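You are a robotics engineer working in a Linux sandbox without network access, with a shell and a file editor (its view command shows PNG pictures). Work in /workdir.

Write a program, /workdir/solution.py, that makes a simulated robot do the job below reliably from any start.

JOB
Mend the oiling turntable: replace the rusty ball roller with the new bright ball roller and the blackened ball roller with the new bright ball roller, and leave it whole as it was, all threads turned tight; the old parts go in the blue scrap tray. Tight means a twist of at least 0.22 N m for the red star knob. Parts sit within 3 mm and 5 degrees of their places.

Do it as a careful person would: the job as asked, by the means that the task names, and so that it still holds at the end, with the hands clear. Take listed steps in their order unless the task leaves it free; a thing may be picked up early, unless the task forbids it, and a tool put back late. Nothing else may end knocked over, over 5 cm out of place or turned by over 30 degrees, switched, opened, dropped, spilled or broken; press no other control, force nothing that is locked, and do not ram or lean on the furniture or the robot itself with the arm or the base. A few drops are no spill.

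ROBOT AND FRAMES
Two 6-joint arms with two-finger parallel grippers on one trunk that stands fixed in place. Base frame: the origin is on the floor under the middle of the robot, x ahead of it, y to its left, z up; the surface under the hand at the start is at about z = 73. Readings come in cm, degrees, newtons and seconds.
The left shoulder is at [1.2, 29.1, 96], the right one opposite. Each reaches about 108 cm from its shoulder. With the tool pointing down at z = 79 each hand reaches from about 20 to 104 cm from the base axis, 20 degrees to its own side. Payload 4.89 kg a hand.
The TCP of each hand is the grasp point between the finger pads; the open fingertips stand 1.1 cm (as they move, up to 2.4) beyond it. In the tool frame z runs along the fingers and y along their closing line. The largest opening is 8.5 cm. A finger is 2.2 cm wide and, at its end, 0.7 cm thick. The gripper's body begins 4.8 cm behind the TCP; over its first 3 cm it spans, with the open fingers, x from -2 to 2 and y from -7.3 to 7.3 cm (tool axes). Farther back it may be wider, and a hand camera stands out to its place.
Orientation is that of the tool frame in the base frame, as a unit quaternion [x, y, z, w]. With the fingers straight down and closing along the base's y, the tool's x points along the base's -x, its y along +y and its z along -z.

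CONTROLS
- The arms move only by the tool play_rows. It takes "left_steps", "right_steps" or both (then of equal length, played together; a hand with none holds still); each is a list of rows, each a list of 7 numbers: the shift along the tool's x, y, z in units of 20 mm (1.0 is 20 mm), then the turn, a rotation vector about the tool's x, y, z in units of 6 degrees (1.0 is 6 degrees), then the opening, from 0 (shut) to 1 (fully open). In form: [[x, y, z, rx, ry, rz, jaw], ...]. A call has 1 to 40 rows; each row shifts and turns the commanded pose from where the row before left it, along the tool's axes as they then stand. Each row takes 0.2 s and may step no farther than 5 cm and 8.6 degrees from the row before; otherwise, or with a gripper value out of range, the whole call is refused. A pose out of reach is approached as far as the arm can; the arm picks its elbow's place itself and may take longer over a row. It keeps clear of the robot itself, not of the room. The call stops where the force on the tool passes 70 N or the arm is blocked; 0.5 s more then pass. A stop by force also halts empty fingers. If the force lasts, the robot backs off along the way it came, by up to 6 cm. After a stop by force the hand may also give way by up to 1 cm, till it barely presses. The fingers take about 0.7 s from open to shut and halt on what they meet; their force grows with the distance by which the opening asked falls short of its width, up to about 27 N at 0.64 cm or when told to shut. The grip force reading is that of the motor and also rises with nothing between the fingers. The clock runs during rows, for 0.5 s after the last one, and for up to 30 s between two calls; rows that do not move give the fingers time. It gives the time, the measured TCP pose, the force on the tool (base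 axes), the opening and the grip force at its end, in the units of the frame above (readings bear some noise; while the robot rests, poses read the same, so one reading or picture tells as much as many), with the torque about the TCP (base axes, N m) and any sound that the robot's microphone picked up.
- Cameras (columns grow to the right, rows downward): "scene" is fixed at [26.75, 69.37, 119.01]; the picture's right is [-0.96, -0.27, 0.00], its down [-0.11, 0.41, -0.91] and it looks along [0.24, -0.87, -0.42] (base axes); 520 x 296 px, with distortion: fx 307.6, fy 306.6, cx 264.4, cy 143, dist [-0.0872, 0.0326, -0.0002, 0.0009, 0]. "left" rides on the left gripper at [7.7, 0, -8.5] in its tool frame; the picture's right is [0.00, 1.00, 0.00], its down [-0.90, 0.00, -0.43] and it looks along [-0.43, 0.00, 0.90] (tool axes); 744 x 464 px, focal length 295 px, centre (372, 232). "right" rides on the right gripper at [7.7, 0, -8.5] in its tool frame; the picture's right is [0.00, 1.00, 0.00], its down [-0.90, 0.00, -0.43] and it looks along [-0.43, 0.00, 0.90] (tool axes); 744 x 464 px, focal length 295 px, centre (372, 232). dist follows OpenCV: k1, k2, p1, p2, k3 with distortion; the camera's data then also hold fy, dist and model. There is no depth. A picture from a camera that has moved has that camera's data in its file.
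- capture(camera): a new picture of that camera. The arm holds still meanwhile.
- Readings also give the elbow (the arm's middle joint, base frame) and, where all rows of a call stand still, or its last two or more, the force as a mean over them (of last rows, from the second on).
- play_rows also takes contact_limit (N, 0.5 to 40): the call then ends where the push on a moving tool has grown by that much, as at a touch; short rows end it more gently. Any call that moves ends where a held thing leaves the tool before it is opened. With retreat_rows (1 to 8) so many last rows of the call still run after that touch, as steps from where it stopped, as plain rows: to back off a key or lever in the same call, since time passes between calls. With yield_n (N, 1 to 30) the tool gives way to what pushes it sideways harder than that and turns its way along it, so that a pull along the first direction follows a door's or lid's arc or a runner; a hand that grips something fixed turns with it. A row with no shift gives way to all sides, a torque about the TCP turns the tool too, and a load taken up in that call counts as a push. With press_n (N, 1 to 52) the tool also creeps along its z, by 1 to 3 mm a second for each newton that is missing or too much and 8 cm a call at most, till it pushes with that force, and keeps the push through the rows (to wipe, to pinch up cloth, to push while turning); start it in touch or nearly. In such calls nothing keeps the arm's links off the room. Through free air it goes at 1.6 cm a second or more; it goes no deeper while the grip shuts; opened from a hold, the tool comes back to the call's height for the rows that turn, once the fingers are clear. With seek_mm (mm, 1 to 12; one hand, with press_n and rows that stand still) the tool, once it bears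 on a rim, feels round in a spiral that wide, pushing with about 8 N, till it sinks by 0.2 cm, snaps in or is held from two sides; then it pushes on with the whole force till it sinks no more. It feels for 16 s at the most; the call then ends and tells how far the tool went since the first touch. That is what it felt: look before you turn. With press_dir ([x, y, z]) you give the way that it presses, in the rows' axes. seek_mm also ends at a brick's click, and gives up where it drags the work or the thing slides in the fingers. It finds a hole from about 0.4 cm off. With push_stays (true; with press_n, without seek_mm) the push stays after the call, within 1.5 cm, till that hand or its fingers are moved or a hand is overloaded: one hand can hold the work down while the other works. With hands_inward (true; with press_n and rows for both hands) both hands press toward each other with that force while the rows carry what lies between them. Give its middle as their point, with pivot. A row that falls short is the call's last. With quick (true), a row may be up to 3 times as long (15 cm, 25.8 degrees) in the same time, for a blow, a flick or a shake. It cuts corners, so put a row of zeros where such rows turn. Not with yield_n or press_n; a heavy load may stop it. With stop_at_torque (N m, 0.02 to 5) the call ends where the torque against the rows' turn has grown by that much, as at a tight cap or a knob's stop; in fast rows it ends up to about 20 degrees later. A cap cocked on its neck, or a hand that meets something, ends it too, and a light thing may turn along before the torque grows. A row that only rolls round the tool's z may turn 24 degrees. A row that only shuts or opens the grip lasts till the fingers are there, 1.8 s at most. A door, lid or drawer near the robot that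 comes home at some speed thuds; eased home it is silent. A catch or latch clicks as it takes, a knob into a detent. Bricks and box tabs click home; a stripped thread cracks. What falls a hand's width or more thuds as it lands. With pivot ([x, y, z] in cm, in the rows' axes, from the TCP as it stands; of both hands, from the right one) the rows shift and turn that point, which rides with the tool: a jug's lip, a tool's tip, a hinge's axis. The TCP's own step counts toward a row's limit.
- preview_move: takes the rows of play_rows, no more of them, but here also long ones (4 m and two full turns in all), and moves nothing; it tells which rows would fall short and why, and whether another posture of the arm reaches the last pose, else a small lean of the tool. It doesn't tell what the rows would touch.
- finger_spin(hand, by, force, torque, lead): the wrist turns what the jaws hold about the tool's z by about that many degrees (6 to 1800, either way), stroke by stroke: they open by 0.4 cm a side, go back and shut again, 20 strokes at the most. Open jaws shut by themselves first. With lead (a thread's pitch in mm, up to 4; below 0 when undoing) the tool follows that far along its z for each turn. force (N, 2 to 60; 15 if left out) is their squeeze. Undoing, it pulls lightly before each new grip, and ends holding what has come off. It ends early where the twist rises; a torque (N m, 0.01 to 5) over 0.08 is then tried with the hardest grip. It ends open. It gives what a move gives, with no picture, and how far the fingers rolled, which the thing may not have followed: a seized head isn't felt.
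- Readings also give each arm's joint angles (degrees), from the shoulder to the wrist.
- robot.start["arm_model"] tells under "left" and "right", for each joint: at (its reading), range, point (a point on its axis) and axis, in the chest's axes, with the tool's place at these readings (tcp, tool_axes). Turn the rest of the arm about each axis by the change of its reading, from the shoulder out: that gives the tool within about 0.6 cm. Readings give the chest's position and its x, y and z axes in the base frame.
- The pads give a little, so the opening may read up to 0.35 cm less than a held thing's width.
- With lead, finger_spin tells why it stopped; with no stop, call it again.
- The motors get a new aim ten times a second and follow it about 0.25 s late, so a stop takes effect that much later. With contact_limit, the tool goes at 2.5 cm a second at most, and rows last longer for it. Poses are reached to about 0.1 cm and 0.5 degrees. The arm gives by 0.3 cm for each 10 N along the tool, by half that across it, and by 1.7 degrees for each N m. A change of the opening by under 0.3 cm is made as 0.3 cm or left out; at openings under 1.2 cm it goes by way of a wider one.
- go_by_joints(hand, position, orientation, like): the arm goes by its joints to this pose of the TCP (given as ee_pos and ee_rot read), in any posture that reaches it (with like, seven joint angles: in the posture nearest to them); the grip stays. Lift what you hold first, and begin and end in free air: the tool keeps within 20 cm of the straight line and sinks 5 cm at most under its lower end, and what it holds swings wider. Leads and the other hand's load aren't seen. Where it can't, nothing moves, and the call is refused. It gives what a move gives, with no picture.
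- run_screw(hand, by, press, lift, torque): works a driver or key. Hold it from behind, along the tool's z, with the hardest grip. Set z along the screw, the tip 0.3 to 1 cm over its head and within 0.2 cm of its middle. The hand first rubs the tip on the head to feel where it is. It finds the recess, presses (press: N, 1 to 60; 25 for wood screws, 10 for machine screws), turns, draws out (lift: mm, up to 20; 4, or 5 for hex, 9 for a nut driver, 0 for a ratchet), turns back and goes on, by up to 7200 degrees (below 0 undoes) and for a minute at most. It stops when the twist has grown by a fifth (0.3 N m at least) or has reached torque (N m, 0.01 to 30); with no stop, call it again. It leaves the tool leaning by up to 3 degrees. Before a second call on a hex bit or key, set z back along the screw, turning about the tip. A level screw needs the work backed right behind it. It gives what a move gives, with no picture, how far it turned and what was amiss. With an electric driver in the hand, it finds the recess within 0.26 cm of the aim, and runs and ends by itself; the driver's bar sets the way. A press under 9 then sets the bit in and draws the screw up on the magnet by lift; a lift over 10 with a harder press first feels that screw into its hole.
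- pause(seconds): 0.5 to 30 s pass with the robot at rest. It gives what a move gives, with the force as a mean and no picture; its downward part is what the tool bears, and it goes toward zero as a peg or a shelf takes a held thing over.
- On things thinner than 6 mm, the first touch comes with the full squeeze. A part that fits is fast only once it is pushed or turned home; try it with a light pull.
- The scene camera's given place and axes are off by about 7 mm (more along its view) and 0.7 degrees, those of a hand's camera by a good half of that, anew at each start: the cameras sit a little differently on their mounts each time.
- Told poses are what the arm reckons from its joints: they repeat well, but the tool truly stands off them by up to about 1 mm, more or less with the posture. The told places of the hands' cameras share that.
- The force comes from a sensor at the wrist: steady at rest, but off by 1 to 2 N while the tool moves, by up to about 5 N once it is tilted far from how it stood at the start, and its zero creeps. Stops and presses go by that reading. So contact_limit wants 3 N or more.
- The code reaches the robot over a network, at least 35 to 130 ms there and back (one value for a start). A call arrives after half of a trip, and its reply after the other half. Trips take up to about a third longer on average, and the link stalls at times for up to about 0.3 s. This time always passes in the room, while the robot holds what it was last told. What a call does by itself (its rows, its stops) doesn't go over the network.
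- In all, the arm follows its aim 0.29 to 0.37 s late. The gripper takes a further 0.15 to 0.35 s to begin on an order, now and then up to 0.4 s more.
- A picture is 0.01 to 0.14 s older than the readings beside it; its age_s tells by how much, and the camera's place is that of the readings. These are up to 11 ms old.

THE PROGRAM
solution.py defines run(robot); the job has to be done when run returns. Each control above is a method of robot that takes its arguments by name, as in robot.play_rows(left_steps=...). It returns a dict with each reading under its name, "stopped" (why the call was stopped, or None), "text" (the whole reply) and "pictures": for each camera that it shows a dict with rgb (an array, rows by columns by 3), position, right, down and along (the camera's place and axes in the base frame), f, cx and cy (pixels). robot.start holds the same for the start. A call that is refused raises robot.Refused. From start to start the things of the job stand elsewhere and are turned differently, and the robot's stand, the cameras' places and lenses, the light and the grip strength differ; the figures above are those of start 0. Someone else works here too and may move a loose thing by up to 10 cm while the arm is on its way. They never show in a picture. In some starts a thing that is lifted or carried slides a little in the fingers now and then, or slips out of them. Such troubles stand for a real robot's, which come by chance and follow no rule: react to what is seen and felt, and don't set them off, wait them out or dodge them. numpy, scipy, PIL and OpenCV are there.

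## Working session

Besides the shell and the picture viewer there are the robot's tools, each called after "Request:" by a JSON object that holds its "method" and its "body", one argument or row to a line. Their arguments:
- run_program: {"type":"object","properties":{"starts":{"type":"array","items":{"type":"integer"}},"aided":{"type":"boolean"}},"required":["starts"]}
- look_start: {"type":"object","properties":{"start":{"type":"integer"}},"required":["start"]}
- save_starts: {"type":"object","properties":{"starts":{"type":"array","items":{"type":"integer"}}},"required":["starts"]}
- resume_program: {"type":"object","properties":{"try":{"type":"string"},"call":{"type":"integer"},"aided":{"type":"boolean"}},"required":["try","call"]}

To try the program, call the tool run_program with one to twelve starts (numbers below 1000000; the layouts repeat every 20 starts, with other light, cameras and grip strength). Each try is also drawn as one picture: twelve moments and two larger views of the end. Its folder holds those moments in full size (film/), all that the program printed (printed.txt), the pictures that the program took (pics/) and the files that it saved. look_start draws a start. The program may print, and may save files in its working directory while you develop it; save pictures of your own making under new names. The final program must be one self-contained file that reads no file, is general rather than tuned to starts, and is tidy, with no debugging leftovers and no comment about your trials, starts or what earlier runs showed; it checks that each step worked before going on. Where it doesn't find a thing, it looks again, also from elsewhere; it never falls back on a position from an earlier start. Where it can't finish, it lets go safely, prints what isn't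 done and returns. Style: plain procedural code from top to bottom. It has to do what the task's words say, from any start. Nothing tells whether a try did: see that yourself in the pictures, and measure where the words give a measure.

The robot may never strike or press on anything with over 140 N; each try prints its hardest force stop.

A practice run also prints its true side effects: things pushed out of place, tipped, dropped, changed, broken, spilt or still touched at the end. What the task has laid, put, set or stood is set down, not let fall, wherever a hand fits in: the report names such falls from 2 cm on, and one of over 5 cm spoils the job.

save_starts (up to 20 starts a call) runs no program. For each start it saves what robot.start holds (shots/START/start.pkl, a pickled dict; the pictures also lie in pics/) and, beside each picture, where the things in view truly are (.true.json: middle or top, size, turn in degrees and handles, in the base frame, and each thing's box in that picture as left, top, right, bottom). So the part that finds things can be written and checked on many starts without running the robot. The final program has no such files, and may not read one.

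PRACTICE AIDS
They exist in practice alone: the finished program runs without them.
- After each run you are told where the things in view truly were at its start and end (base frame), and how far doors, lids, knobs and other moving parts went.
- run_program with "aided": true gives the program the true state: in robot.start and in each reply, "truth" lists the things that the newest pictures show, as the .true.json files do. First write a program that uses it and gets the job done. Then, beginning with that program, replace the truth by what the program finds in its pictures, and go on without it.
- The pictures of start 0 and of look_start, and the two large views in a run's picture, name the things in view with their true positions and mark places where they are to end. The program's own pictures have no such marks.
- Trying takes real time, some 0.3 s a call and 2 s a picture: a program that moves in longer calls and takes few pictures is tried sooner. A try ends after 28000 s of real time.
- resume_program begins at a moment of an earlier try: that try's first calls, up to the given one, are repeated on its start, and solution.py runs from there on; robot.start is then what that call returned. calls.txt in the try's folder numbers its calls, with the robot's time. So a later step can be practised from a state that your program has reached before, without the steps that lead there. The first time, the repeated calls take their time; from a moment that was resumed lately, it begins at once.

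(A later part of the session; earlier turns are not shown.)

Request:
{"method": "run_program", "body": {
  "starts": [241,242,243,244,245,246,247,248,249,250,251,252]
}}

```text
start 241: the program ran to its end; ended at 706 s after 459 calls; force stops 0; side effects: none; picture: runs/051_start241/film.png
truly, at the start (base frame, cm): turntable base middle [49.1, -18.5, 77.6], turned -80.0 degrees; bright ball roller middle [28.0, -27.6, 75.0], turned -87.0 degrees; bright ball roller middle [46.0, -12.5, 75.9], turned -80.0 degrees; turntable disc middle [49.1, -18.5, 80.8], turned -80.0 degrees; brass bush middle [49.1, -18.5, 78.3], turned -80.0 degrees; wide washer middle [49.1, -18.5, 81.1], turned -80.0 degrees; red star knob middle [49.1, -18.5, 82.4], turned -80.0 degrees; turn scrap top [32.0, 12.2, 73.4], turned -66.0 degrees; yellow duster middle [52.0, -51.4, 75.8], its own corners [[49.4, -48.5, 73.9], [52.6, -59.3, 73.7], [51.2, -48.4, 78.1], [53.3, -42.4, 76.5]], 18% lying open; finishing box leaflet middle [74.4, -59.5, 86.3], turned -90.0 degrees; turntable leaflet middle [72.7, -11.4, 86.3], turned -90.0 degrees; finishing box middle [51.0, -60.5, 75.0], turned -90.0 degrees; blue scrap tray middle [32.0, 12.2, 74.5], turned -66.0 degrees; cork block middle [33.5, -58.9, 76.5], turned -90.0 degrees; red stain bottle middle [33.5, -51.7, 77.0], turned -90.0 degrees; wax brush middle [33.5, -44.5, 78.3], turned -90.0 degrees
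truly, at the end (base frame, cm): turntable base middle [49.0, -18.6, 77.6], turned -80.0 degrees; bright ball roller middle [45.8, -12.6, 75.9], turned -80.0 degrees; turntable disc middle [48.9, -18.6, 80.8], turned -80.0 degrees; wide washer middle [49.0, -18.6, 81.1], turned -72.0 degrees; red star knob middle [49.0, -18.6, 82.4], turned 42.0 degrees; rusty ball roller middle [31.1, 14.2, 74.8], turned -150.0 degrees; blackened ball roller middle [32.9, 10.2, 74.8], turned -150.0 degrees; turn scrap top [32.0, 12.2, 73.4], turned -66.0 degrees; turntable leaflet middle [72.7, -11.4, 86.3], turned -90.0 degrees; pale drawer middle [28.5, -10.0, 77.4], turned -83.0 degrees; spare roller holder middle [28.1, -30.4, 73.9], turned -87.0 degrees; blue scrap tray middle [32.0, 12.2, 74.5], turned -66.0 degrees; wax brush middle [33.5, -44.5, 78.3], turned -90.0 degrees; yellow duster middle [52.0, -51.4, 75.8], its own corners [[49.4, -48.5, 73.9], [52.6, -59.3, 73.7], [51.2, -48.4, 78.1], [53.3, -42.4, 76.5]], 18% lying open
The turntable is mended; the knob took a twist of at least 0.30 N m.

start 242: the program ran to its end; ended at 686 s after 457 calls; force stops 0; side effects: none; picture: runs/051_start242/film.png
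truly, at the start (base frame, cm): turntable base middle [52.3, -13.8, 77.6], turned -82.0 degrees; bright ball roller middle [32.5, -18.2, 75.0], turned -98.0 degrees; bright ball roller middle [31.7, -23.7, 75.0], turned -98.0 degrees; turntable disc middle [52.3, -13.8, 80.8], turned -82.0 degrees; brass bush middle [52.3, -13.8, 78.3], turned -82.0 degrees; wide washer middle [52.3, -13.8, 81.1], turned -82.0 degrees; red star knob middle [52.3, -13.8, 82.4], turned -82.0 degrees; turn scrap top [41.4, 16.0, 73.4], turned -73.0 degrees; yellow duster middle [57.0, -41.4, 75.8], its own corners [[54.4, -38.5, 73.9], [57.6, -49.3, 73.7], [56.2, -38.5, 78.1], [58.3, -32.4, 76.5]], 18% lying open; finishing box leaflet middle [79.4, -49.5, 86.3], turned -90.0 degrees; turntable leaflet middle [76.7, -0.1, 86.3], turned -92.0 degrees; finishing box middle [56.0, -50.5, 75.0], turned -90.0 degrees; blue scrap tray middle [41.4, 16.0, 74.5], turned -73.0 degrees; pale drawer middle [33.5, 0.0, 77.4], turned -83.0 degrees; wax brush middle [38.5, -34.5, 78.3], turned -90.0 degrees; red stain bottle middle [38.5, -41.7, 77.0], turned -90.0 degrees
truly, at the end (base frame, cm): turntable base middle [52.3, -13.8, 77.6], turned -82.0 degrees; turntable disc middle [52.4, -13.8, 80.8], turned -82.0 degrees; brass bush middle [52.4, -13.8, 78.3], turned -82.0 degrees; wide washer middle [52.4, -13.7, 81.1], turned -71.0 degrees; red star knob middle [52.3, -13.8, 82.4], turned 40.0 degrees; rusty ball roller middle [40.7, 18.2, 74.8], turned -131.0 degrees; blackened ball roller middle [42.0, 14.0, 74.8], turned -151.0 degrees; turn scrap top [41.4, 16.0, 73.4], turned -73.0 degrees; turntable leaflet middle [76.7, -0.1, 86.3], turned -92.0 degrees; pale drawer middle [33.5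, 0.0, 77.4], turned -83.0 degrees; spare roller holder middle [32.1, -20.9, 73.9], turned -98.0 degrees; blue scrap tray middle [41.4, 16.0, 74.5], turned -73.0 degrees; wax brush middle [38.5, -34.5, 78.3], turned -90.0 degrees; yellow duster middle [57.0, -41.4, 75.8], its own corners [[54.4, -38.5, 73.9], [57.6, -49.3, 73.7], [56.2, -38.5, 78.1], [58.3, -32.4, 76.5]], 18% lying open; red stain bottle middle [38.5, -41.7, 77.0], turned -90.0 degrees; black stain bottle middle [31.0, -38.1, 77.0], turned -90.0 degrees
The turntable is mended; the knob took a twist of at least 0.30 N m.

start 243: the program ran to its end; ended at 716 s after 460 calls; force stops 0; side effects: none; picture: runs/051_start243/film.png
truly, at the start (base frame, cm): turntable base middle [55.7, -9.1, 77.6], turned -85.0 degrees; bright ball roller middle [32.0, -35.9, 74.4], turned 171.0 degrees; bright ball roller middle [54.3, -15.7, 75.9], turned -85.0 degrees; bright ball roller middle [38.9, -32.2, 75.0], turned -83.0 degrees; turntable disc middle [55.7, -9.1, 80.8], turned -85.0 degrees; brass bush middle [55.7, -9.1, 78.3], turned -85.0 degrees; wide washer middle [55.7, -9.1, 81.1], turned -85.0 degrees; red star knob middle [55.7, -9.1, 82.4], turned -85.0 degrees; wax brush middle [38.5, -44.5, 78.3], turned -90.0 degrees; spare roller holder middle [38.5, -29.4, 73.9], turned -83.0 degrees; yellow duster middle [57.0, -51.4, 75.8], its own corners [[54.4, -48.5, 73.9], [57.6, -59.3, 73.7], [56.2, -48.5, 78.1], [58.3, -42.4, 76.5]], 18% lying open; pale drawer middle [33.5, -10.0, 77.4], turned -83.0 degrees; blue scrap tray middle [34.7, 7.4, 74.5], turned -71.0 degrees; red stain bottle middle [38.5, -51.7, 77.0], turned -90.0 degrees; folded green t-shirt middle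 [71.9, 43.6, 75.9], turned -89.0 degrees; turntable leaflet middle [78.7, -13.0, 86.3], turned -93.0 degrees
truly, at the end (base frame, cm): turntable base middle [55.8, -9.1, 77.6], turned -85.0 degrees; bright ball roller middle [54.3, -15.7, 75.9], turned -85.0 degrees; turntable disc middle [55.9, -9.1, 80.8], turned -85.0 degrees; wide washer middle [55.9, -9.1, 81.1], turned -72.0 degrees; red star knob middle [55.8, -9.1, 82.4], turned 18.0 degrees; rusty ball roller middle [33.9, 9.6, 74.8], turned -155.0 degrees; blackened ball roller middle [35.4, 5.4, 74.8], turned -164.0 degrees; turn scrap top [34.7, 7.4, 73.4], turned -71.0 degrees; turntable leaflet middle [78.7, -13.0, 86.3], turned -93.0 degrees; pale drawer middle [33.5, -10.0, 77.4], turned -83.0 degrees; blue scrap tray middle [34.7, 7.4, 74.5], turned -71.0 degrees; spare roller holder middle [38.5, -29.4, 73.9], turned -83.0 degrees
The turntable is mended; the knob took a twist of at least 0.30 N m.

start 244: the program ran to its end; ended at 739 s after 455 calls; force stops 0; side effects: none; picture: runs/051_start244/film.png
truly, at the start (base frame, cm): turntable base middle [54.6, -24.4, 77.6], turned -82.0 degrees; bright ball roller middle [36.2, -36.7, 74.4], turned -95.0 degrees; bright ball roller middle [35.6, -27.9, 75.0], turned -80.0 degrees; turntable disc middle [54.6, -24.4, 80.8], turned -82.0 degrees; brass bush middle [54.6, -24.4, 78.3], turned -82.0 degrees; wide washer middle [54.6, -24.4, 81.1], turned -82.0 degrees; red star knob middle [54.6, -24.4, 82.4], turned -82.0 degrees; turn scrap top [44.6, 3.3, 73.4], turned -146.0 degrees; wax brush middle [38.5, -44.5, 78.3], turned -90.0 degrees; red stain bottle middle [38.5, -51.7, 77.0], turned -90.0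 degrees; black stain bottle middle [31.0, -48.1, 77.0], turned -90.0 degrees; brown wax stick middle [31.0, -55.3, 76.8], turned -90.0 degrees; cork block middle [38.5, -58.9, 76.5], turned -90.0 degrees; cream wax stick middle [31.0, -62.5, 76.8], turned -90.0 degrees; yellow oil bottle middle [38.5, -66.1, 77.8], turned -90.0 degrees; yellow duster middle [57.0, -51.4, 75.8], its own corners [[54.4, -48.5, 73.9], [57.6, -59.3, 73.7], [56.2, -48.4, 78.1], [58.3, -42.4, 76.5]], 18% lying open
truly, at the end (base frame, cm): turntable base middle [54.6, -24.3, 77.6], turned -83.0 degrees; bright ball roller middle [53.4, -31.0, 75.9], turned -83.0 degrees; turntable disc middle [54.6, -24.4, 80.8], turned -83.0 degrees; wide washer middle [54.6, -24.3, 81.1], turned -72.0 degrees; red star knob middle [54.6, -24.3, 82.4], turned 41.0 degrees; rusty ball roller middle [46.5, 4.6, 74.8], turned -52.0 degrees; blackened ball roller middle [42.8, 2.1, 74.8], turned -52.0 degrees; turn scrap top [44.6, 3.3, 73.4], turned -146.0 degrees; turntable leaflet middle [78.6, -10.1, 86.3], turned -94.0 degrees; pale drawer middle [33.5, -10.0, 77.4], turned -83.0 degrees; spare roller holder middle [35.1, -25.1, 73.9], turned -80.0 degrees; blue scrap tray middle [44.6, 3.3, 74.5], turned -146.0 degrees; wax brush middle [38.5, -44.5, 78.3], turned -90.0 degrees; yellow duster middle [57.0, -51.4, 75.8], its own corners [[54.4, -48.5, 73.9], [57.6, -59.3, 73.7], [56.2, -48.4, 78.1], [58.3, -42.4, 76.5]], 18% lying open; red stain bottle middle [38.5, -51.7, 77.0], turned -90.0 degrees; black stain bottle middle [31.0, -48.1, 77.0], turned -90.0 degrees
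The turntable is mended; the knob took a twist of at least 0.30 N m.

start 245: the program ran to its end; ended at 701 s after 455 calls; force stops 0; side effects: none; picture: runs/051_start245/film.png
truly, at the start (base frame, cm): turntable base middle [50.8, -12.0, 77.6], turned -86.0 degrees; bright ball roller middle [34.4, -19.0, 74.4], turned -9.0 degrees; turntable disc middle [50.8, -12.0, 80.8], turned -86.0 degrees; brass bush middle [50.8, -12.0, 78.3], turned -86.0 degrees; wide washer middle [50.8, -12.0, 81.1], turned -86.0 degrees; red star knob middle [50.8, -12.0, 82.4], turned -86.0 degrees; turn scrap top [34.8, 26.9, 73.4], turned -65.0 degrees; finishing box leaflet middle [74.4, -44.5, 86.3], turned -90.0 degrees; turntable leaflet middle [74.2, 2.3, 86.3], turned -93.0 degrees; yellow duster middle [52.0, -36.4, 75.8], its own corners [[49.4, -33.5, 73.9], [52.6, -44.3, 73.7], [51.2, -33.5, 78.1], [53.3, -27.4, 76.5]], 18% lying open; finishing box middle [51.0, -45.5, 75.0], turned -90.0 degrees; blue scrap tray middle [34.8, 26.9, 74.5], turned -65.0 degrees; pale drawer middle [28.5, 5.0, 77.4], turned -83.0 degrees; cork block middle [33.5, -43.9, 76.5], turned -90.0 degrees; yellow oil bottle middle [33.5, -51.1, 77.8], turned -90.0 degrees; red stain bottle middle [33.5, -36.7, 77.0], turned -90.0 degrees
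truly, at the end (base frame, cm): turntable base middle [50.9, -12.0, 77.6], turned -86.0 degrees; turntable disc middle [50.8, -12.2, 80.8], turned -85.0 degrees; wide washer middle [50.9, -12.1, 81.1], turned -77.0 degrees; red star knob middle [50.9, -12.0, 82.4], turned 35.0 degrees; rusty ball roller middle [33.8, 28.9, 74.8], turned -143.0 degrees; blackened ball roller middle [35.7, 25.0, 74.8], turned -167.0 degrees; turn scrap top [34.8, 26.9, 73.4], turned -65.0 degrees; turntable leaflet middle [74.2, 2.3, 86.3], turned -93.0 degrees; pale drawer middle [28.5, 5.0, 77.4], turned -83.0 degrees; wax brush middle [33.5, -29.5, 78.3], turned -90.0 degrees; spare roller holder middle [27.9, -19.2, 73.9], turned -84.0 degrees; yellow duster middle [52.0, -36.4, 75.8], its own corners [[49.4, -33.5, 73.9], [52.6, -44.3, 73.7], [51.2, -33.5, 78.1], [53.3, -27.4, 76.5]], 18% lying open; red stain bottle middle [33.5, -36.7, 77.0], turned -90.0 degrees; black stain bottle middle [26.0, -33.1, 77.0], turned -90.0 degrees; blue scrap tray middle [34.8, 26.9, 74.5], turned -65.0 degrees
The turntable is mended; the knob took a twist of at least 0.30 N m.

start 246: the program ran to its end; ended at 751 s after 493 calls; force stops 0; side effects: none; picture: runs/051_start246/film.png
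truly, at the start (base frame, cm): turntable base middle [46.8, -24.3, 77.6], turned -96.0 degrees; bright ball roller middle [30.6, -26.1, 75.0], turned -98.0 degrees; bright ball roller middle [29.9, -31.6, 75.0], turned -98.0 degrees; turntable disc middle [46.8, -24.3, 80.8], turned -96.0 degrees; brass bush middle [46.8, -24.3, 78.3], turned -96.0 degrees; wide washer middle [46.8, -24.3, 81.1], turned -96.0 degrees; red star knob middle [46.8, -24.3, 82.4], turned -96.0 degrees; turn scrap top [33.0, 11.0, 73.4], turned -76.0 degrees; wax brush middle [33.5, -44.5, 78.3], turned -90.0 degrees; red stain bottle middle [33.5, -51.7, 77.0], turned -90.0 degrees; cork block middle [33.5, -58.9, 76.5], turned -90.0 degrees; yellow duster middle [52.0, -51.4, 75.8], its own corners [[49.4, -48.5, 73.9], [52.6, -59.3, 73.7], [51.2, -48.4, 78.1], [53.3, -42.4, 76.5]], 18% lying open; yellow oil bottle middle [33.5, -66.1, 77.8], turned -90.0 degrees; brown wax stick middle [26.0, -55.3, 76.8], turned -90.0 degrees; black stain bottle middle [26.0, -48.1, 77.0], turned -90.0 degrees; finishing box middle [51.0, -60.5, 75.0], turned -90.0 degrees
truly, at the end (base frame, cm): turntable base middle [46.9, -24.3, 77.6], turned -96.0 degrees; turntable disc middle [46.9, -24.3, 80.8], turned -97.0 degrees; wide washer middle [46.9, -24.3, 81.1], turned -78.0 degrees; red star knob middle [46.9, -24.3, 82.4], turned -8.0 degrees; rusty ball roller middle [32.4, 13.3, 74.8], turned -173.0 degrees; blackened ball roller middle [33.5, 9.0, 74.8], turned -177.0 degrees; turn scrap top [33.0, 11.0, 73.4], turned -76.0 degrees; turntable leaflet middle [74.2, -13.5, 86.3], turned -95.0 degrees; pale drawer middle [28.5, -10.0, 77.4], turned -83.0 degrees; spare roller holder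 middle [30.3, -28.8, 73.9], turned -98.0 degrees; wax brush middle [33.5, -44.5, 78.3], turned -90.0 degrees; yellow duster middle [52.0, -51.4, 75.8], its own corners [[49.4, -48.5, 73.9], [52.6, -59.3, 73.7], [51.2, -48.4, 78.1], [53.3, -42.4, 76.5]], 18% lying open; blue scrap tray middle [33.0, 11.0, 74.5], turned -76.0 degrees; red stain bottle middle [33.5, -51.7, 77.0], turned -90.0 degrees; black stain bottle middle [26.0, -48.1, 77.0], turned -90.0 degrees
Trying again: the rusty roller left the fingers.
Trying again: the disc left the fingers.
The turntable is mended; the knob took a twist of at least 0.30 N m.

start 247: the program ran to its end; ended at 766 s after 507 calls; force stops 0; side effects: none; picture: runs/051_start247/film.png
truly, at the start (base frame, cm): turntable base middle [49.2, -10.7, 77.6], turned -77.0 degrees; bright ball roller middle [29.6, -15.1, 75.0], turned -83.0 degrees; bright ball roller middle [48.6, -17.5, 75.9], turned -77.0 degrees; bright ball roller middle [27.5, -25.2, 74.4], turned -87.0 degrees; turntable disc middle [49.2, -10.7, 80.8], turned -77.0 degrees; brass bush middle [49.2, -10.7, 78.3], turned -77.0 degrees; wide washer middle [49.2, -10.7, 81.1], turned -77.0 degrees; red star knob middle [49.2, -10.7, 82.4], turned -77.0 degrees; yellow duster middle [52.0, -41.4, 75.8], its own corners [[49.4, -38.5, 73.9], [52.6, -49.3, 73.7], [51.2, -38.4, 78.1], [53.3, -32.4, 76.5]], 18% lying open; finishing box leaflet middle [74.4, -49.5, 86.3], turned -90.0 degrees; wax brush middle [33.5, -34.5, 78.3], turned -90.0 degrees; finishing box middle [51.0, -50.5, 75.0], turned -90.0 degrees; red stain bottle middle [33.5, -41.7, 77.0], turned -90.0 degrees; turntable leaflet middle [72.5, -4.5, 86.3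], turned -90.0 degrees; cork block middle [33.5, -48.9, 76.5], turned -90.0 degrees; blue scrap tray middle [29.1, 18.6, 74.5], turned -115.0 degrees
truly, at the end (base frame, cm): turntable base middle [49.2, -10.7, 77.6], turned -77.0 degrees; bright ball roller middle [48.6, -17.4, 75.9], turned -77.0 degrees; turntable disc middle [49.3, -10.7, 80.8], turned -77.0 degrees; brass bush middle [49.2, -10.7, 78.3], turned -77.0 degrees; wide washer middle [49.3, -10.7, 81.1], turned -92.0 degrees; red star knob middle [49.2, -10.7, 82.4], turned 35.0 degrees; rusty ball roller middle [30.1, 20.6, 74.8], turned -8.0 degrees; blackened ball roller middle [27.7, 16.0, 74.8], turned -139.0 degrees; turn scrap top [29.1, 18.6, 73.4], turned -115.0 degrees; turntable leaflet middle [72.5, -4.5, 86.3], turned -90.0 degrees; pale drawer middle [28.5, 0.0, 77.4], turned -83.0 degrees; spare roller holder middle [30.0, -17.9, 73.9], turned -83.0 degrees; wax brush middle [33.5, -34.5, 78.3], turned -90.0 degrees; blue scrap tray middle [29.1, 18.6, 74.5], turned -115.0 degrees; yellow duster middle [52.0, -41.4, 75.8], its own corners [[49.4, -38.5, 73.9], [52.6, -49.3, 73.7], [51.2, -38.4, 78.1], [53.3, -32.4, 76.5]], 18% lying open
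Trying again: the washer left the fingers.
Trying again: the blackened roller left the fingers.
The turntable is mended; the knob took a twist of at least 0.30 N m.

start 248: the program ran to its end; ended at 691 s after 451 calls; force stops 0; side effects: none; picture: runs/051_start248/film.png
truly, at the start (base frame, cm): turntable base middle [48.9, 1.3, 77.6], turned -102.0 degrees; bright ball roller middle [31.5, -13.8, 75.0], turned -86.0 degrees; bright ball roller middle [45.6, -4.6, 75.9], turned -102.0 degrees; bright ball roller middle [31.9, -19.4, 75.0], turned -86.0 degrees; turntable disc middle [48.9, 1.3, 80.8], turned -102.0 degrees; wide washer middle [48.9, 1.3, 81.1], turned -102.0 degrees; red star knob middle [48.9, 1.3, 82.4], turned -102.0 degrees; turn scrap top [37.1, 22.9, 73.4], turned -114.0 degrees; blue scrap tray middle [37.1, 22.9, 74.5], turned -114.0 degrees; turntable leaflet middle [74.5, 5.6, 86.3], turned -86.0 degrees; yellow duster middle [52.0, -36.4, 75.8], its own corners [[49.4, -33.5, 73.9], [52.6, -44.3, 73.7], [51.2, -33.5, 78.1], [53.3, -27.4, 76.5]], 18% lying open; wax brush middle [33.5, -29.5, 78.3], turned -90.0 degrees; spare roller holder middle [31.7, -16.6, 73.9], turned -86.0 degrees; pale drawer middle [28.5, 5.0, 77.4], turned -83.0 degrees; red stain bottle middle [33.5, -36.7, 77.0], turned -90.0 degrees; finishing box leaflet middle [74.4, -44.5, 86.3], turned -90.0 degrees
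truly, at the end (base frame, cm): turntable base middle [48.9, 1.4, 77.6], turned -102.0 degrees; bright ball roller middle [45.5, -4.5, 75.9], turned -102.0 degrees; turntable disc middle [48.9, 1.4, 80.8], turned -102.0 degrees; wide washer middle [48.9, 1.5, 81.1], turned -98.0 degrees; red star knob middle [48.9, 1.4, 82.4], turned 19.0 degrees; rusty ball roller middle [38.0, 25.0, 74.8], turned -62.0 degrees; blackened ball roller middle [36.2, 20.9, 74.8], turned -31.0 degrees; turn scrap top [37.1, 22.9, 73.4], turned -114.0 degrees; turntable leaflet middle [74.5, 5.6, 86.3], turned -86.0 degrees; pale drawer middle [28.5, 5.0, 77.4], turned -83.0 degrees; blue scrap tray middle [37.1, 22.9, 74.5], turned -114.0 degrees; spare roller holder middle [31.7, -16.6, 73.9], turned -86.0 degrees
The turntable is mended; the knob took a twist of at least 0.30 N m.

start 249: the program ran to its end; ended at 703 s after 450 calls; force stops 0; side effects: none; picture: runs/051_start249/film.png
truly, at the start (base frame, cm): turntable base middle [53.6, -10.5, 77.6], turned -84.0 degrees; bright ball roller middle [37.2, -27.3, 75.0], turned -77.0 degrees; bright ball roller middle [31.6, -30.4, 74.4], turned -45.0 degrees; turntable disc middle [53.6, -10.5, 80.8], turned -84.0 degrees; brass bush middle [53.6, -10.5, 78.3], turned -84.0 degrees; wide washer middle [53.6, -10.5, 81.1], turned -84.0 degrees; red star knob middle [53.6, -10.5, 82.4], turned -84.0 degrees; turn scrap top [40.7, 18.3, 73.4], turned -100.0 degrees; yellow duster middle [57.0, -46.4, 75.8], its own corners [[54.4, -43.5, 73.9], [57.6, -54.3, 73.7], [56.2, -43.5, 78.1], [58.3, -37.4, 76.5]], 18% lying open; finishing box leaflet middle [79.4, -54.5, 86.3], turned -90.0 degrees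; blue scrap tray middle [40.7, 18.3, 74.5], turned -100.0 degrees; turntable leaflet middle [75.8, -9.7, 86.3], turned -90.0 degrees; pale drawer middle [33.5, -5.0, 77.4], turned -83.0 degrees; wax brush middle [38.5, -39.5, 78.3], turned -90.0 degrees; finishing box middle [56.0, -55.5, 75.0], turned -90.0 degrees; red stain bottle middle [38.5, -46.7, 77.0], turned -90.0 degrees
truly, at the end (base frame, cm): turntable base middle [53.7, -10.5, 77.6], turned -84.0 degrees; turntable disc middle [53.7, -10.5, 80.8], turned -84.0 degrees; wide washer middle [53.7, -10.4, 81.1], turned -96.0 degrees; red star knob middle [53.7, -10.5, 82.4], turned 39.0 degrees; rusty ball roller middle [41.1, 20.4, 74.8], turned -4.0 degrees; blackened ball roller middle [40.4, 16.2, 74.8], turned -25.0 degrees; turn scrap top [40.7, 18.3, 73.4], turned -100.0 degrees; turntable leaflet middle [75.8, -9.7, 86.3], turned -90.0 degrees; pale drawer middle [33.5, -5.0, 77.4], turned -83.0 degrees; blue scrap tray middle [40.7, 18.3, 74.5], turned -100.0 degrees; spare roller holder middle [37.8, -30.0, 73.9], turned -77.0 degrees; wax brush middle [38.5, -39.5, 78.3], turned -90.0 degrees
The turntable is mended; the knob took a twist of at least 0.30 N m.

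start 250: the program ran to its end; ended at 683 s after 455 calls; force stops 0; side effects: none; picture: runs/051_start250/film.png
truly, at the start (base frame, cm): turntable base middle [55.2, -9.9, 77.6], turned -96.0 degrees; bright ball roller middle [40.5, -32.8, 74.4], turned -64.0 degrees; bright ball roller middle [52.4, -16.1, 75.9], turned -96.0 degrees; bright ball roller middle [38.0, -24.3, 75.0], turned -75.0 degrees; turntable disc middle [55.2, -9.9, 80.8], turned -96.0 degrees; brass bush middle [55.2, -9.9, 78.3], turned -96.0 degrees; wide washer middle [55.2, -9.9, 81.1], turned -96.0 degrees; red star knob middle [55.2, -9.9, 82.4], turned -96.0 degrees; turn scrap top [32.5, 12.8, 73.4], turned -94.0 degrees; yellow duster middle [57.0, -46.4, 75.8], its own corners [[54.4, -43.5, 73.9], [57.6, -54.3, 73.7], [56.2, -43.5, 78.1], [58.3, -37.4, 76.5]], 18% lying open; wax brush middle [38.5, -39.5, 78.3], turned -90.0 degrees; red stain bottle middle [38.5, -46.7, 77.0], turned -90.0 degrees; spare roller holder middle [37.3, -21.6, 73.9], turned -75.0 degrees; finishing box leaflet middle [79.4, -54.5, 86.3], turned -90.0 degrees; turntable leaflet middle [78.9, -8.1, 86.3], turned -93.0 degrees; black stain bottle middle [31.0, -43.1, 77.0], turned -90.0 degrees
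truly, at the end (base frame, cm): turntable base middle [55.1, -9.9, 77.6], turned -96.0 degrees; bright ball roller middle [52.3, -16.1, 75.9], turned -96.0 degrees; turntable disc middle [55.1, -9.9, 80.8], turned -97.0 degrees; brass bush middle [55.1, -9.9, 78.3], turned -97.0 degrees; wide washer middle [55.1, -9.8, 81.1], turned -118.0 degrees; red star knob middle [55.1, -9.9, 82.4], turned 30.0 degrees; rusty ball roller middle [32.5, 15.0, 74.8], turned 170.0 degrees; blackened ball roller middle [32.3, 10.7, 74.8], turned -17.0 degrees; turn scrap top [32.5, 12.8, 73.4], turned -94.0 degrees; turntable leaflet middle [78.9, -8.1, 86.3], turned -93.0 degrees; pale drawer middle [33.5, -5.0, 77.4], turned -83.0 degrees; spare roller holder middle [37.3, -21.6, 73.9], turned -75.0 degrees; blue scrap tray middle [32.5, 12.8, 74.5], turned -94.0 degrees; wax brush middle [38.5, -39.5, 78.3], turned -90.0 degrees
The turntable is mended; the knob took a twist of at least 0.30 N m.

start 251: the program ran to its end; ended at 710 s after 484 calls; force stops 0; side effects: none; picture: runs/051_start251/film.png
truly, at the start (base frame, cm): turntable base middle [53.7, -7.4, 77.6], turned -86.0 degrees; bright ball roller middle [43.7, -25.9, 75.0], turned -92.0 degrees; bright ball roller middle [36.7, -31.5, 74.4], turned -116.0 degrees; turntable disc middle [53.7, -7.4, 80.8], turned -86.0 degrees; brass bush middle [53.7, -7.4, 78.3], turned -86.0 degrees; wide washer middle [53.7, -7.4, 81.1], turned -86.0 degrees; red star knob middle [53.7, -7.4, 82.4], turned -86.0 degrees; turn scrap top [40.9, 16.6, 73.4], turned -92.0 degrees; yellow duster middle [62.0, -46.3, 75.8], its own corners [[59.4, -43.5, 73.9], [62.6, -54.3, 73.7], [61.2, -43.4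, 78.1], [63.3, -37.4, 76.5]], 18% lying open; wax brush middle [43.5, -39.5, 78.3], turned -90.0 degrees; red stain bottle middle [43.5, -46.7, 77.0], turned -90.0 degrees; cork block middle [43.5, -53.9, 76.5], turned -90.0 degrees; spare roller holder middle [43.5, -28.7, 73.9], turned -92.0 degrees; finishing box middle [61.0, -55.5, 75.0], turned -90.0 degrees; black stain bottle middle [36.0, -43.1, 77.0], turned -90.0 degrees; finishing box leaflet middle [84.4, -54.5, 86.3], turned -90.0 degrees
truly, at the end (base frame, cm): turntable base middle [53.7, -7.5, 77.6], turned -86.0 degrees; turntable disc middle [53.6, -7.5, 80.8], turned -85.0 degrees; wide washer middle [53.7, -7.5, 81.1], turned -81.0 degrees; red star knob middle [53.7, -7.5, 82.4], turned 73.0 degrees; rusty ball roller middle [40.9, 18.7, 74.8], turned -10.0 degrees; blackened ball roller middle [40.8, 14.3, 74.8], turned 5.0 degrees; turn scrap top [41.0, 16.6, 73.4], turned -92.0 degrees; pale drawer middle [38.5, -5.0, 77.4], turned -83.0 degrees; blue scrap tray middle [41.0, 16.6, 74.5], turned -92.0 degrees; turntable leaflet middle [85.2, -9.5, 86.3], turned -97.0 degrees; spare roller holder middle [43.5, -28.7, 73.9], turned -92.0 degrees; wax brush middle [43.5, -39.5, 78.3], turned -90.0 degrees
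Trying again: a part is not where it was last seen.
The turntable is mended; the knob took a twist of at least 0.30 N m.

start 252: the program ran to its end; ended at 687 s after 466 calls; force stops 0; side effects: none; picture: runs/051_start252/film.png
truly, at the start (base frame, cm): turntable base middle [48.6, -13.2, 77.6], turned -86.0 degrees; bright ball roller middle [27.1, -23.4, 74.4], turned 105.0 degrees; bright ball roller middle [31.9, -33.6, 74.4], turned -139.0 degrees; turntable disc middle [48.6, -13.2, 80.8], turned -86.0 degrees; brass bush middle [48.6, -13.2, 78.3], turned -86.0 degrees; wide washer middle [48.6, -13.2, 81.1], turned -86.0 degrees; red star knob middle [48.6, -13.2, 82.4], turned -86.0 degrees; finishing box leaflet middle [74.4, -54.5, 86.3], turned -90.0 degrees; yellow duster middle [52.0, -46.4, 75.8], its own corners [[49.4, -43.5, 73.9], [52.6, -54.3, 73.7], [51.2, -43.5, 78.1], [53.3, -37.4, 76.5]], 18% lying open; finishing box middle [51.0, -55.5, 75.0], turned -90.0 degrees; turntable leaflet middle [72.9, -6.3, 86.3], turned -92.0 degrees; wax brush middle [33.5, -39.5, 78.3], turned -90.0 degrees; red stain bottle middle [33.5, -46.7, 77.0], turned -90.0 degrees; blue scrap tray middle [31.4, 9.3, 74.5], turned 104.0 degrees; cork block middle [33.5, -53.9, 76.5], turned -90.0 degrees; pale drawer middle [28.5, -5.0, 77.4], turned -83.0 degrees
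truly, at the end (base frame, cm): turntable base middle [48.7, -13.2, 77.6], turned -86.0 degrees; turntable disc middle [48.8, -13.3, 80.8], turned -86.0 degrees; wide washer middle [48.7, -13.3, 81.1], turned -26.0 degrees; red star knob middle [48.7, -13.2, 82.4], turned 21.0 degrees; rusty ball roller middle [30.9, 11.5, 74.8], turned -166.0 degrees; blackened ball roller middle [32.0, 7.3, 74.8], turned -166.0 degrees; turn scrap top [31.4, 9.3, 73.4], turned 104.0 degrees; turntable leaflet middle [72.9, -6.3, 86.3], turned -92.0 degrees; pale drawer middle [28.5, -5.0, 77.4], turned -83.0 degrees; spare roller holder middle [32.6, -23.9, 73.9], turned -81.0 degrees; blue scrap tray middle [31.4, 9.3, 74.5], turned 104.0 degrees; wax brush middle [33.5, -39.5, 78.3], turned -90.0 degrees; yellow duster middle [52.0, -46.4, 75.8], its own corners [[49.4, -43.5, 73.9], [52.6, -54.3, 73.7], [51.2, -43.5, 78.1], [53.3, -37.4, 76.5]], 18% lying open
The turntable is mended; the knob took a twist of at least 0.30 N m.
```

```bash
cd /workdir && cmp solution.py solution_final_v2.py && cmp solution.py runs/051_start252/solution.py && echo "solution.py is the file that ran"; for d in runs/051_*; do echo "$(basename $d): $(tr '\n' '|' < $d/printed.txt)"; done; grep -nE "open\(|import |pickle|truth|start[ 0-9_]*[0-9]|trial run|earlier" solution.py
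```

```text
solution.py is the file that ran
051_start241: The turntable is mended; the knob took a twist of at least 0.30 N m.|
051_start242: The turntable is mended; the knob took a twist of at least 0.30 N m.|
051_start243: The turntable is mended; the knob took a twist of at least 0.30 N m.|
051_start244: The turntable is mended; the knob took a twist of at least 0.30 N m.|
051_start245: The turntable is mended; the knob took a twist of at least 0.30 N m.|
051_start246: Trying again: the rusty roller left the fingers.|Trying again: the disc left the fingers.|The turntable is mended; the knob took a twist of at least 0.30 N m.|
051_start247: Trying again: the washer left the fingers.|Trying again: the blackened roller left the fingers.|The turntable is mended; the knob took a twist of at least 0.30 N m.|
051_start248: The turntable is mended; the knob took a twist of at least 0.30 N m.|
051_start249: The turntable is mended; the knob took a twist of at least 0.30 N m.|
051_start250: The turntable is mended; the knob took a twist of at least 0.30 N m.|
051_start251: Trying again: a part is not where it was last seen.|The turntable is mended; the knob took a twist of at least 0.30 N m.|
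051_start252: The turntable is mended; the knob took a twist of at least 0.30 N m.|
7:from types import SimpleNamespace
9:import cv2
10:import numpy as np
11:from scipy import ndimage
12:from scipy.optimize import least_squares
13:from scipy.spatial.transform import Rotation
```

View /workdir/runs/051_start247/film.png

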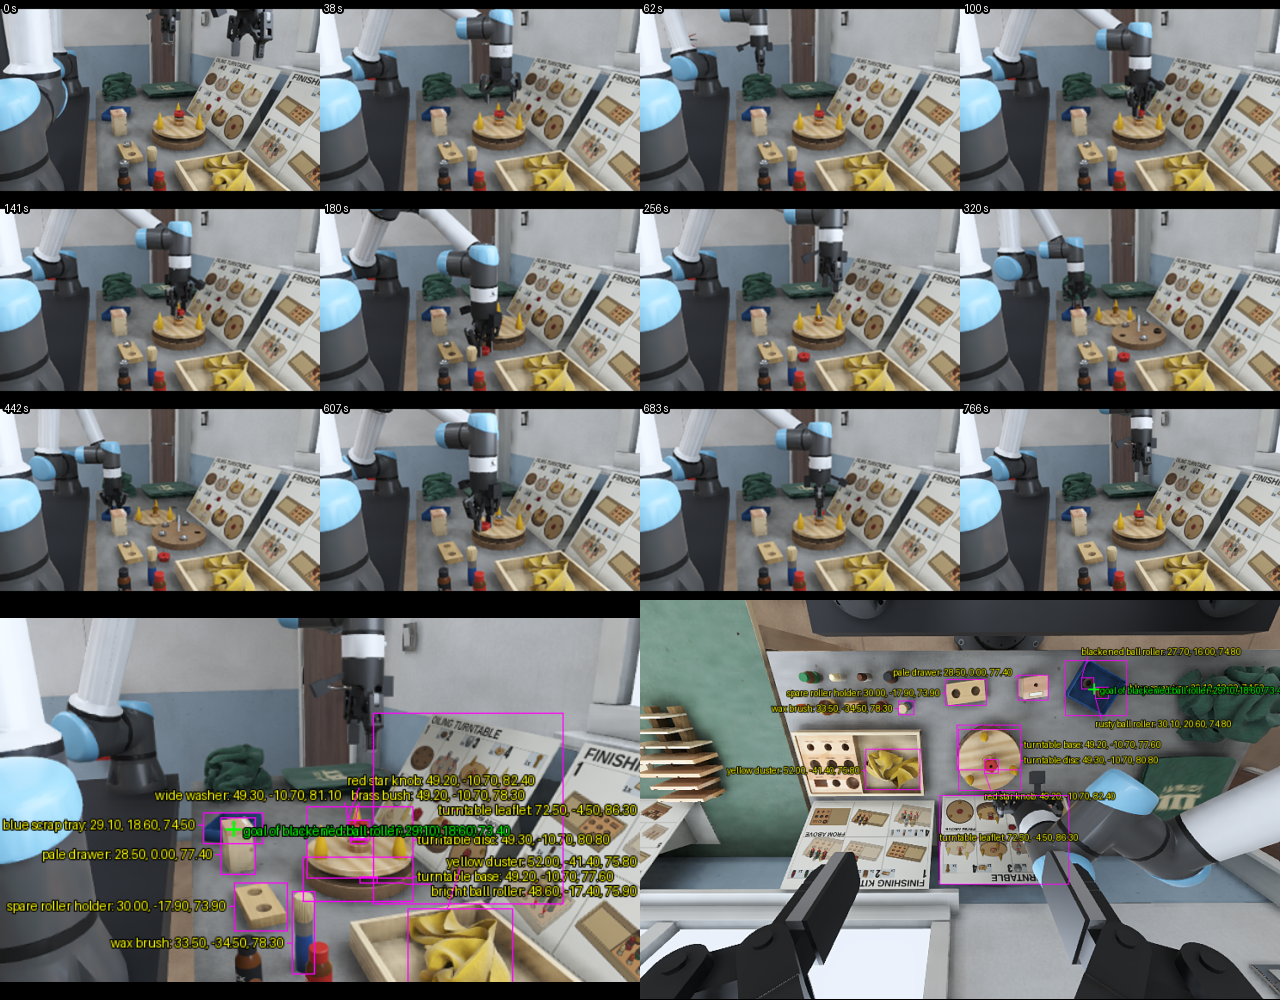

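View /workdir/runs/051_start246/film.png

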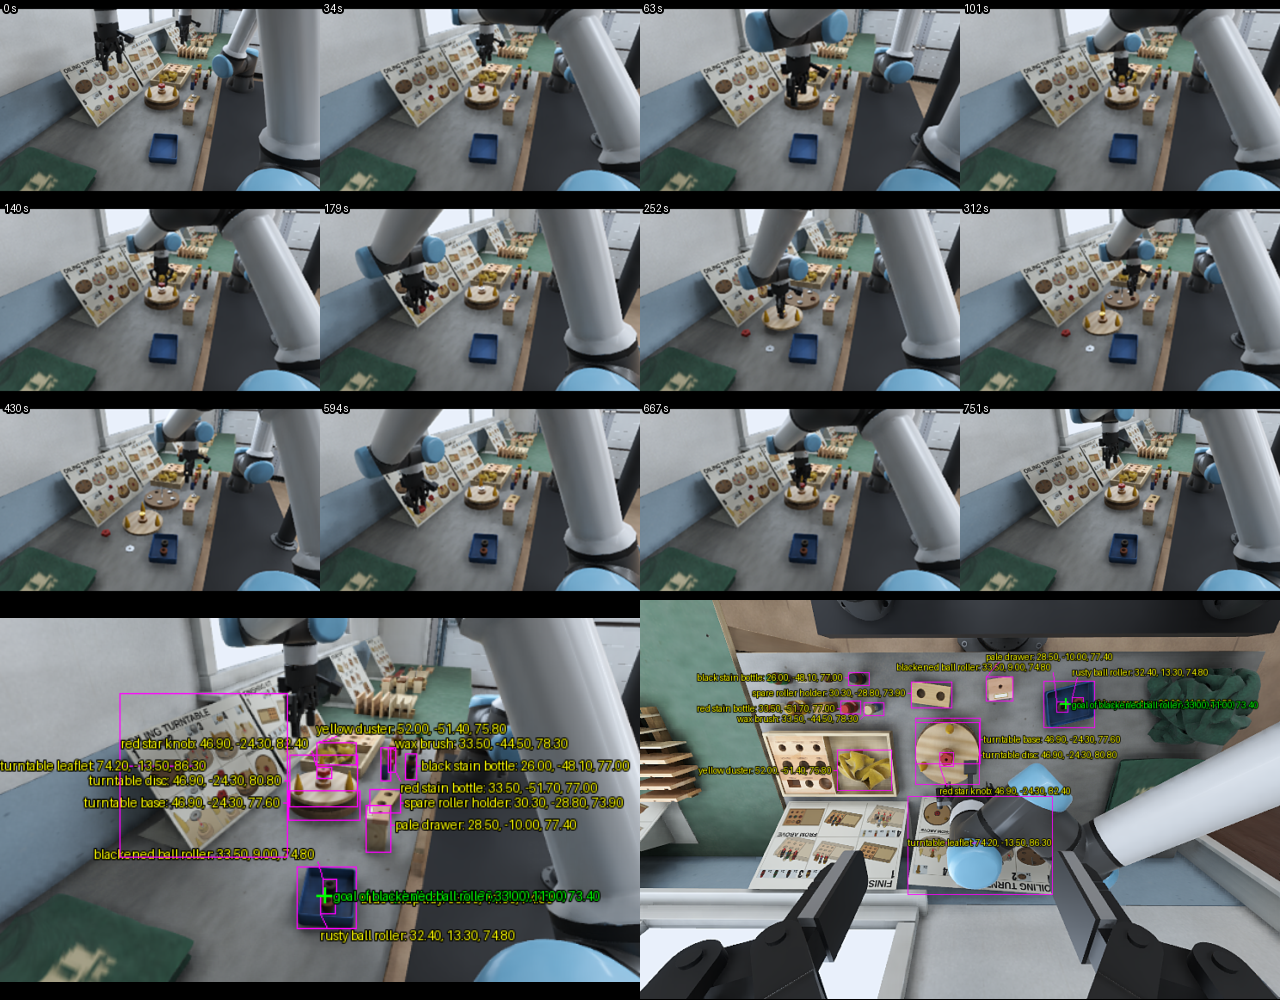

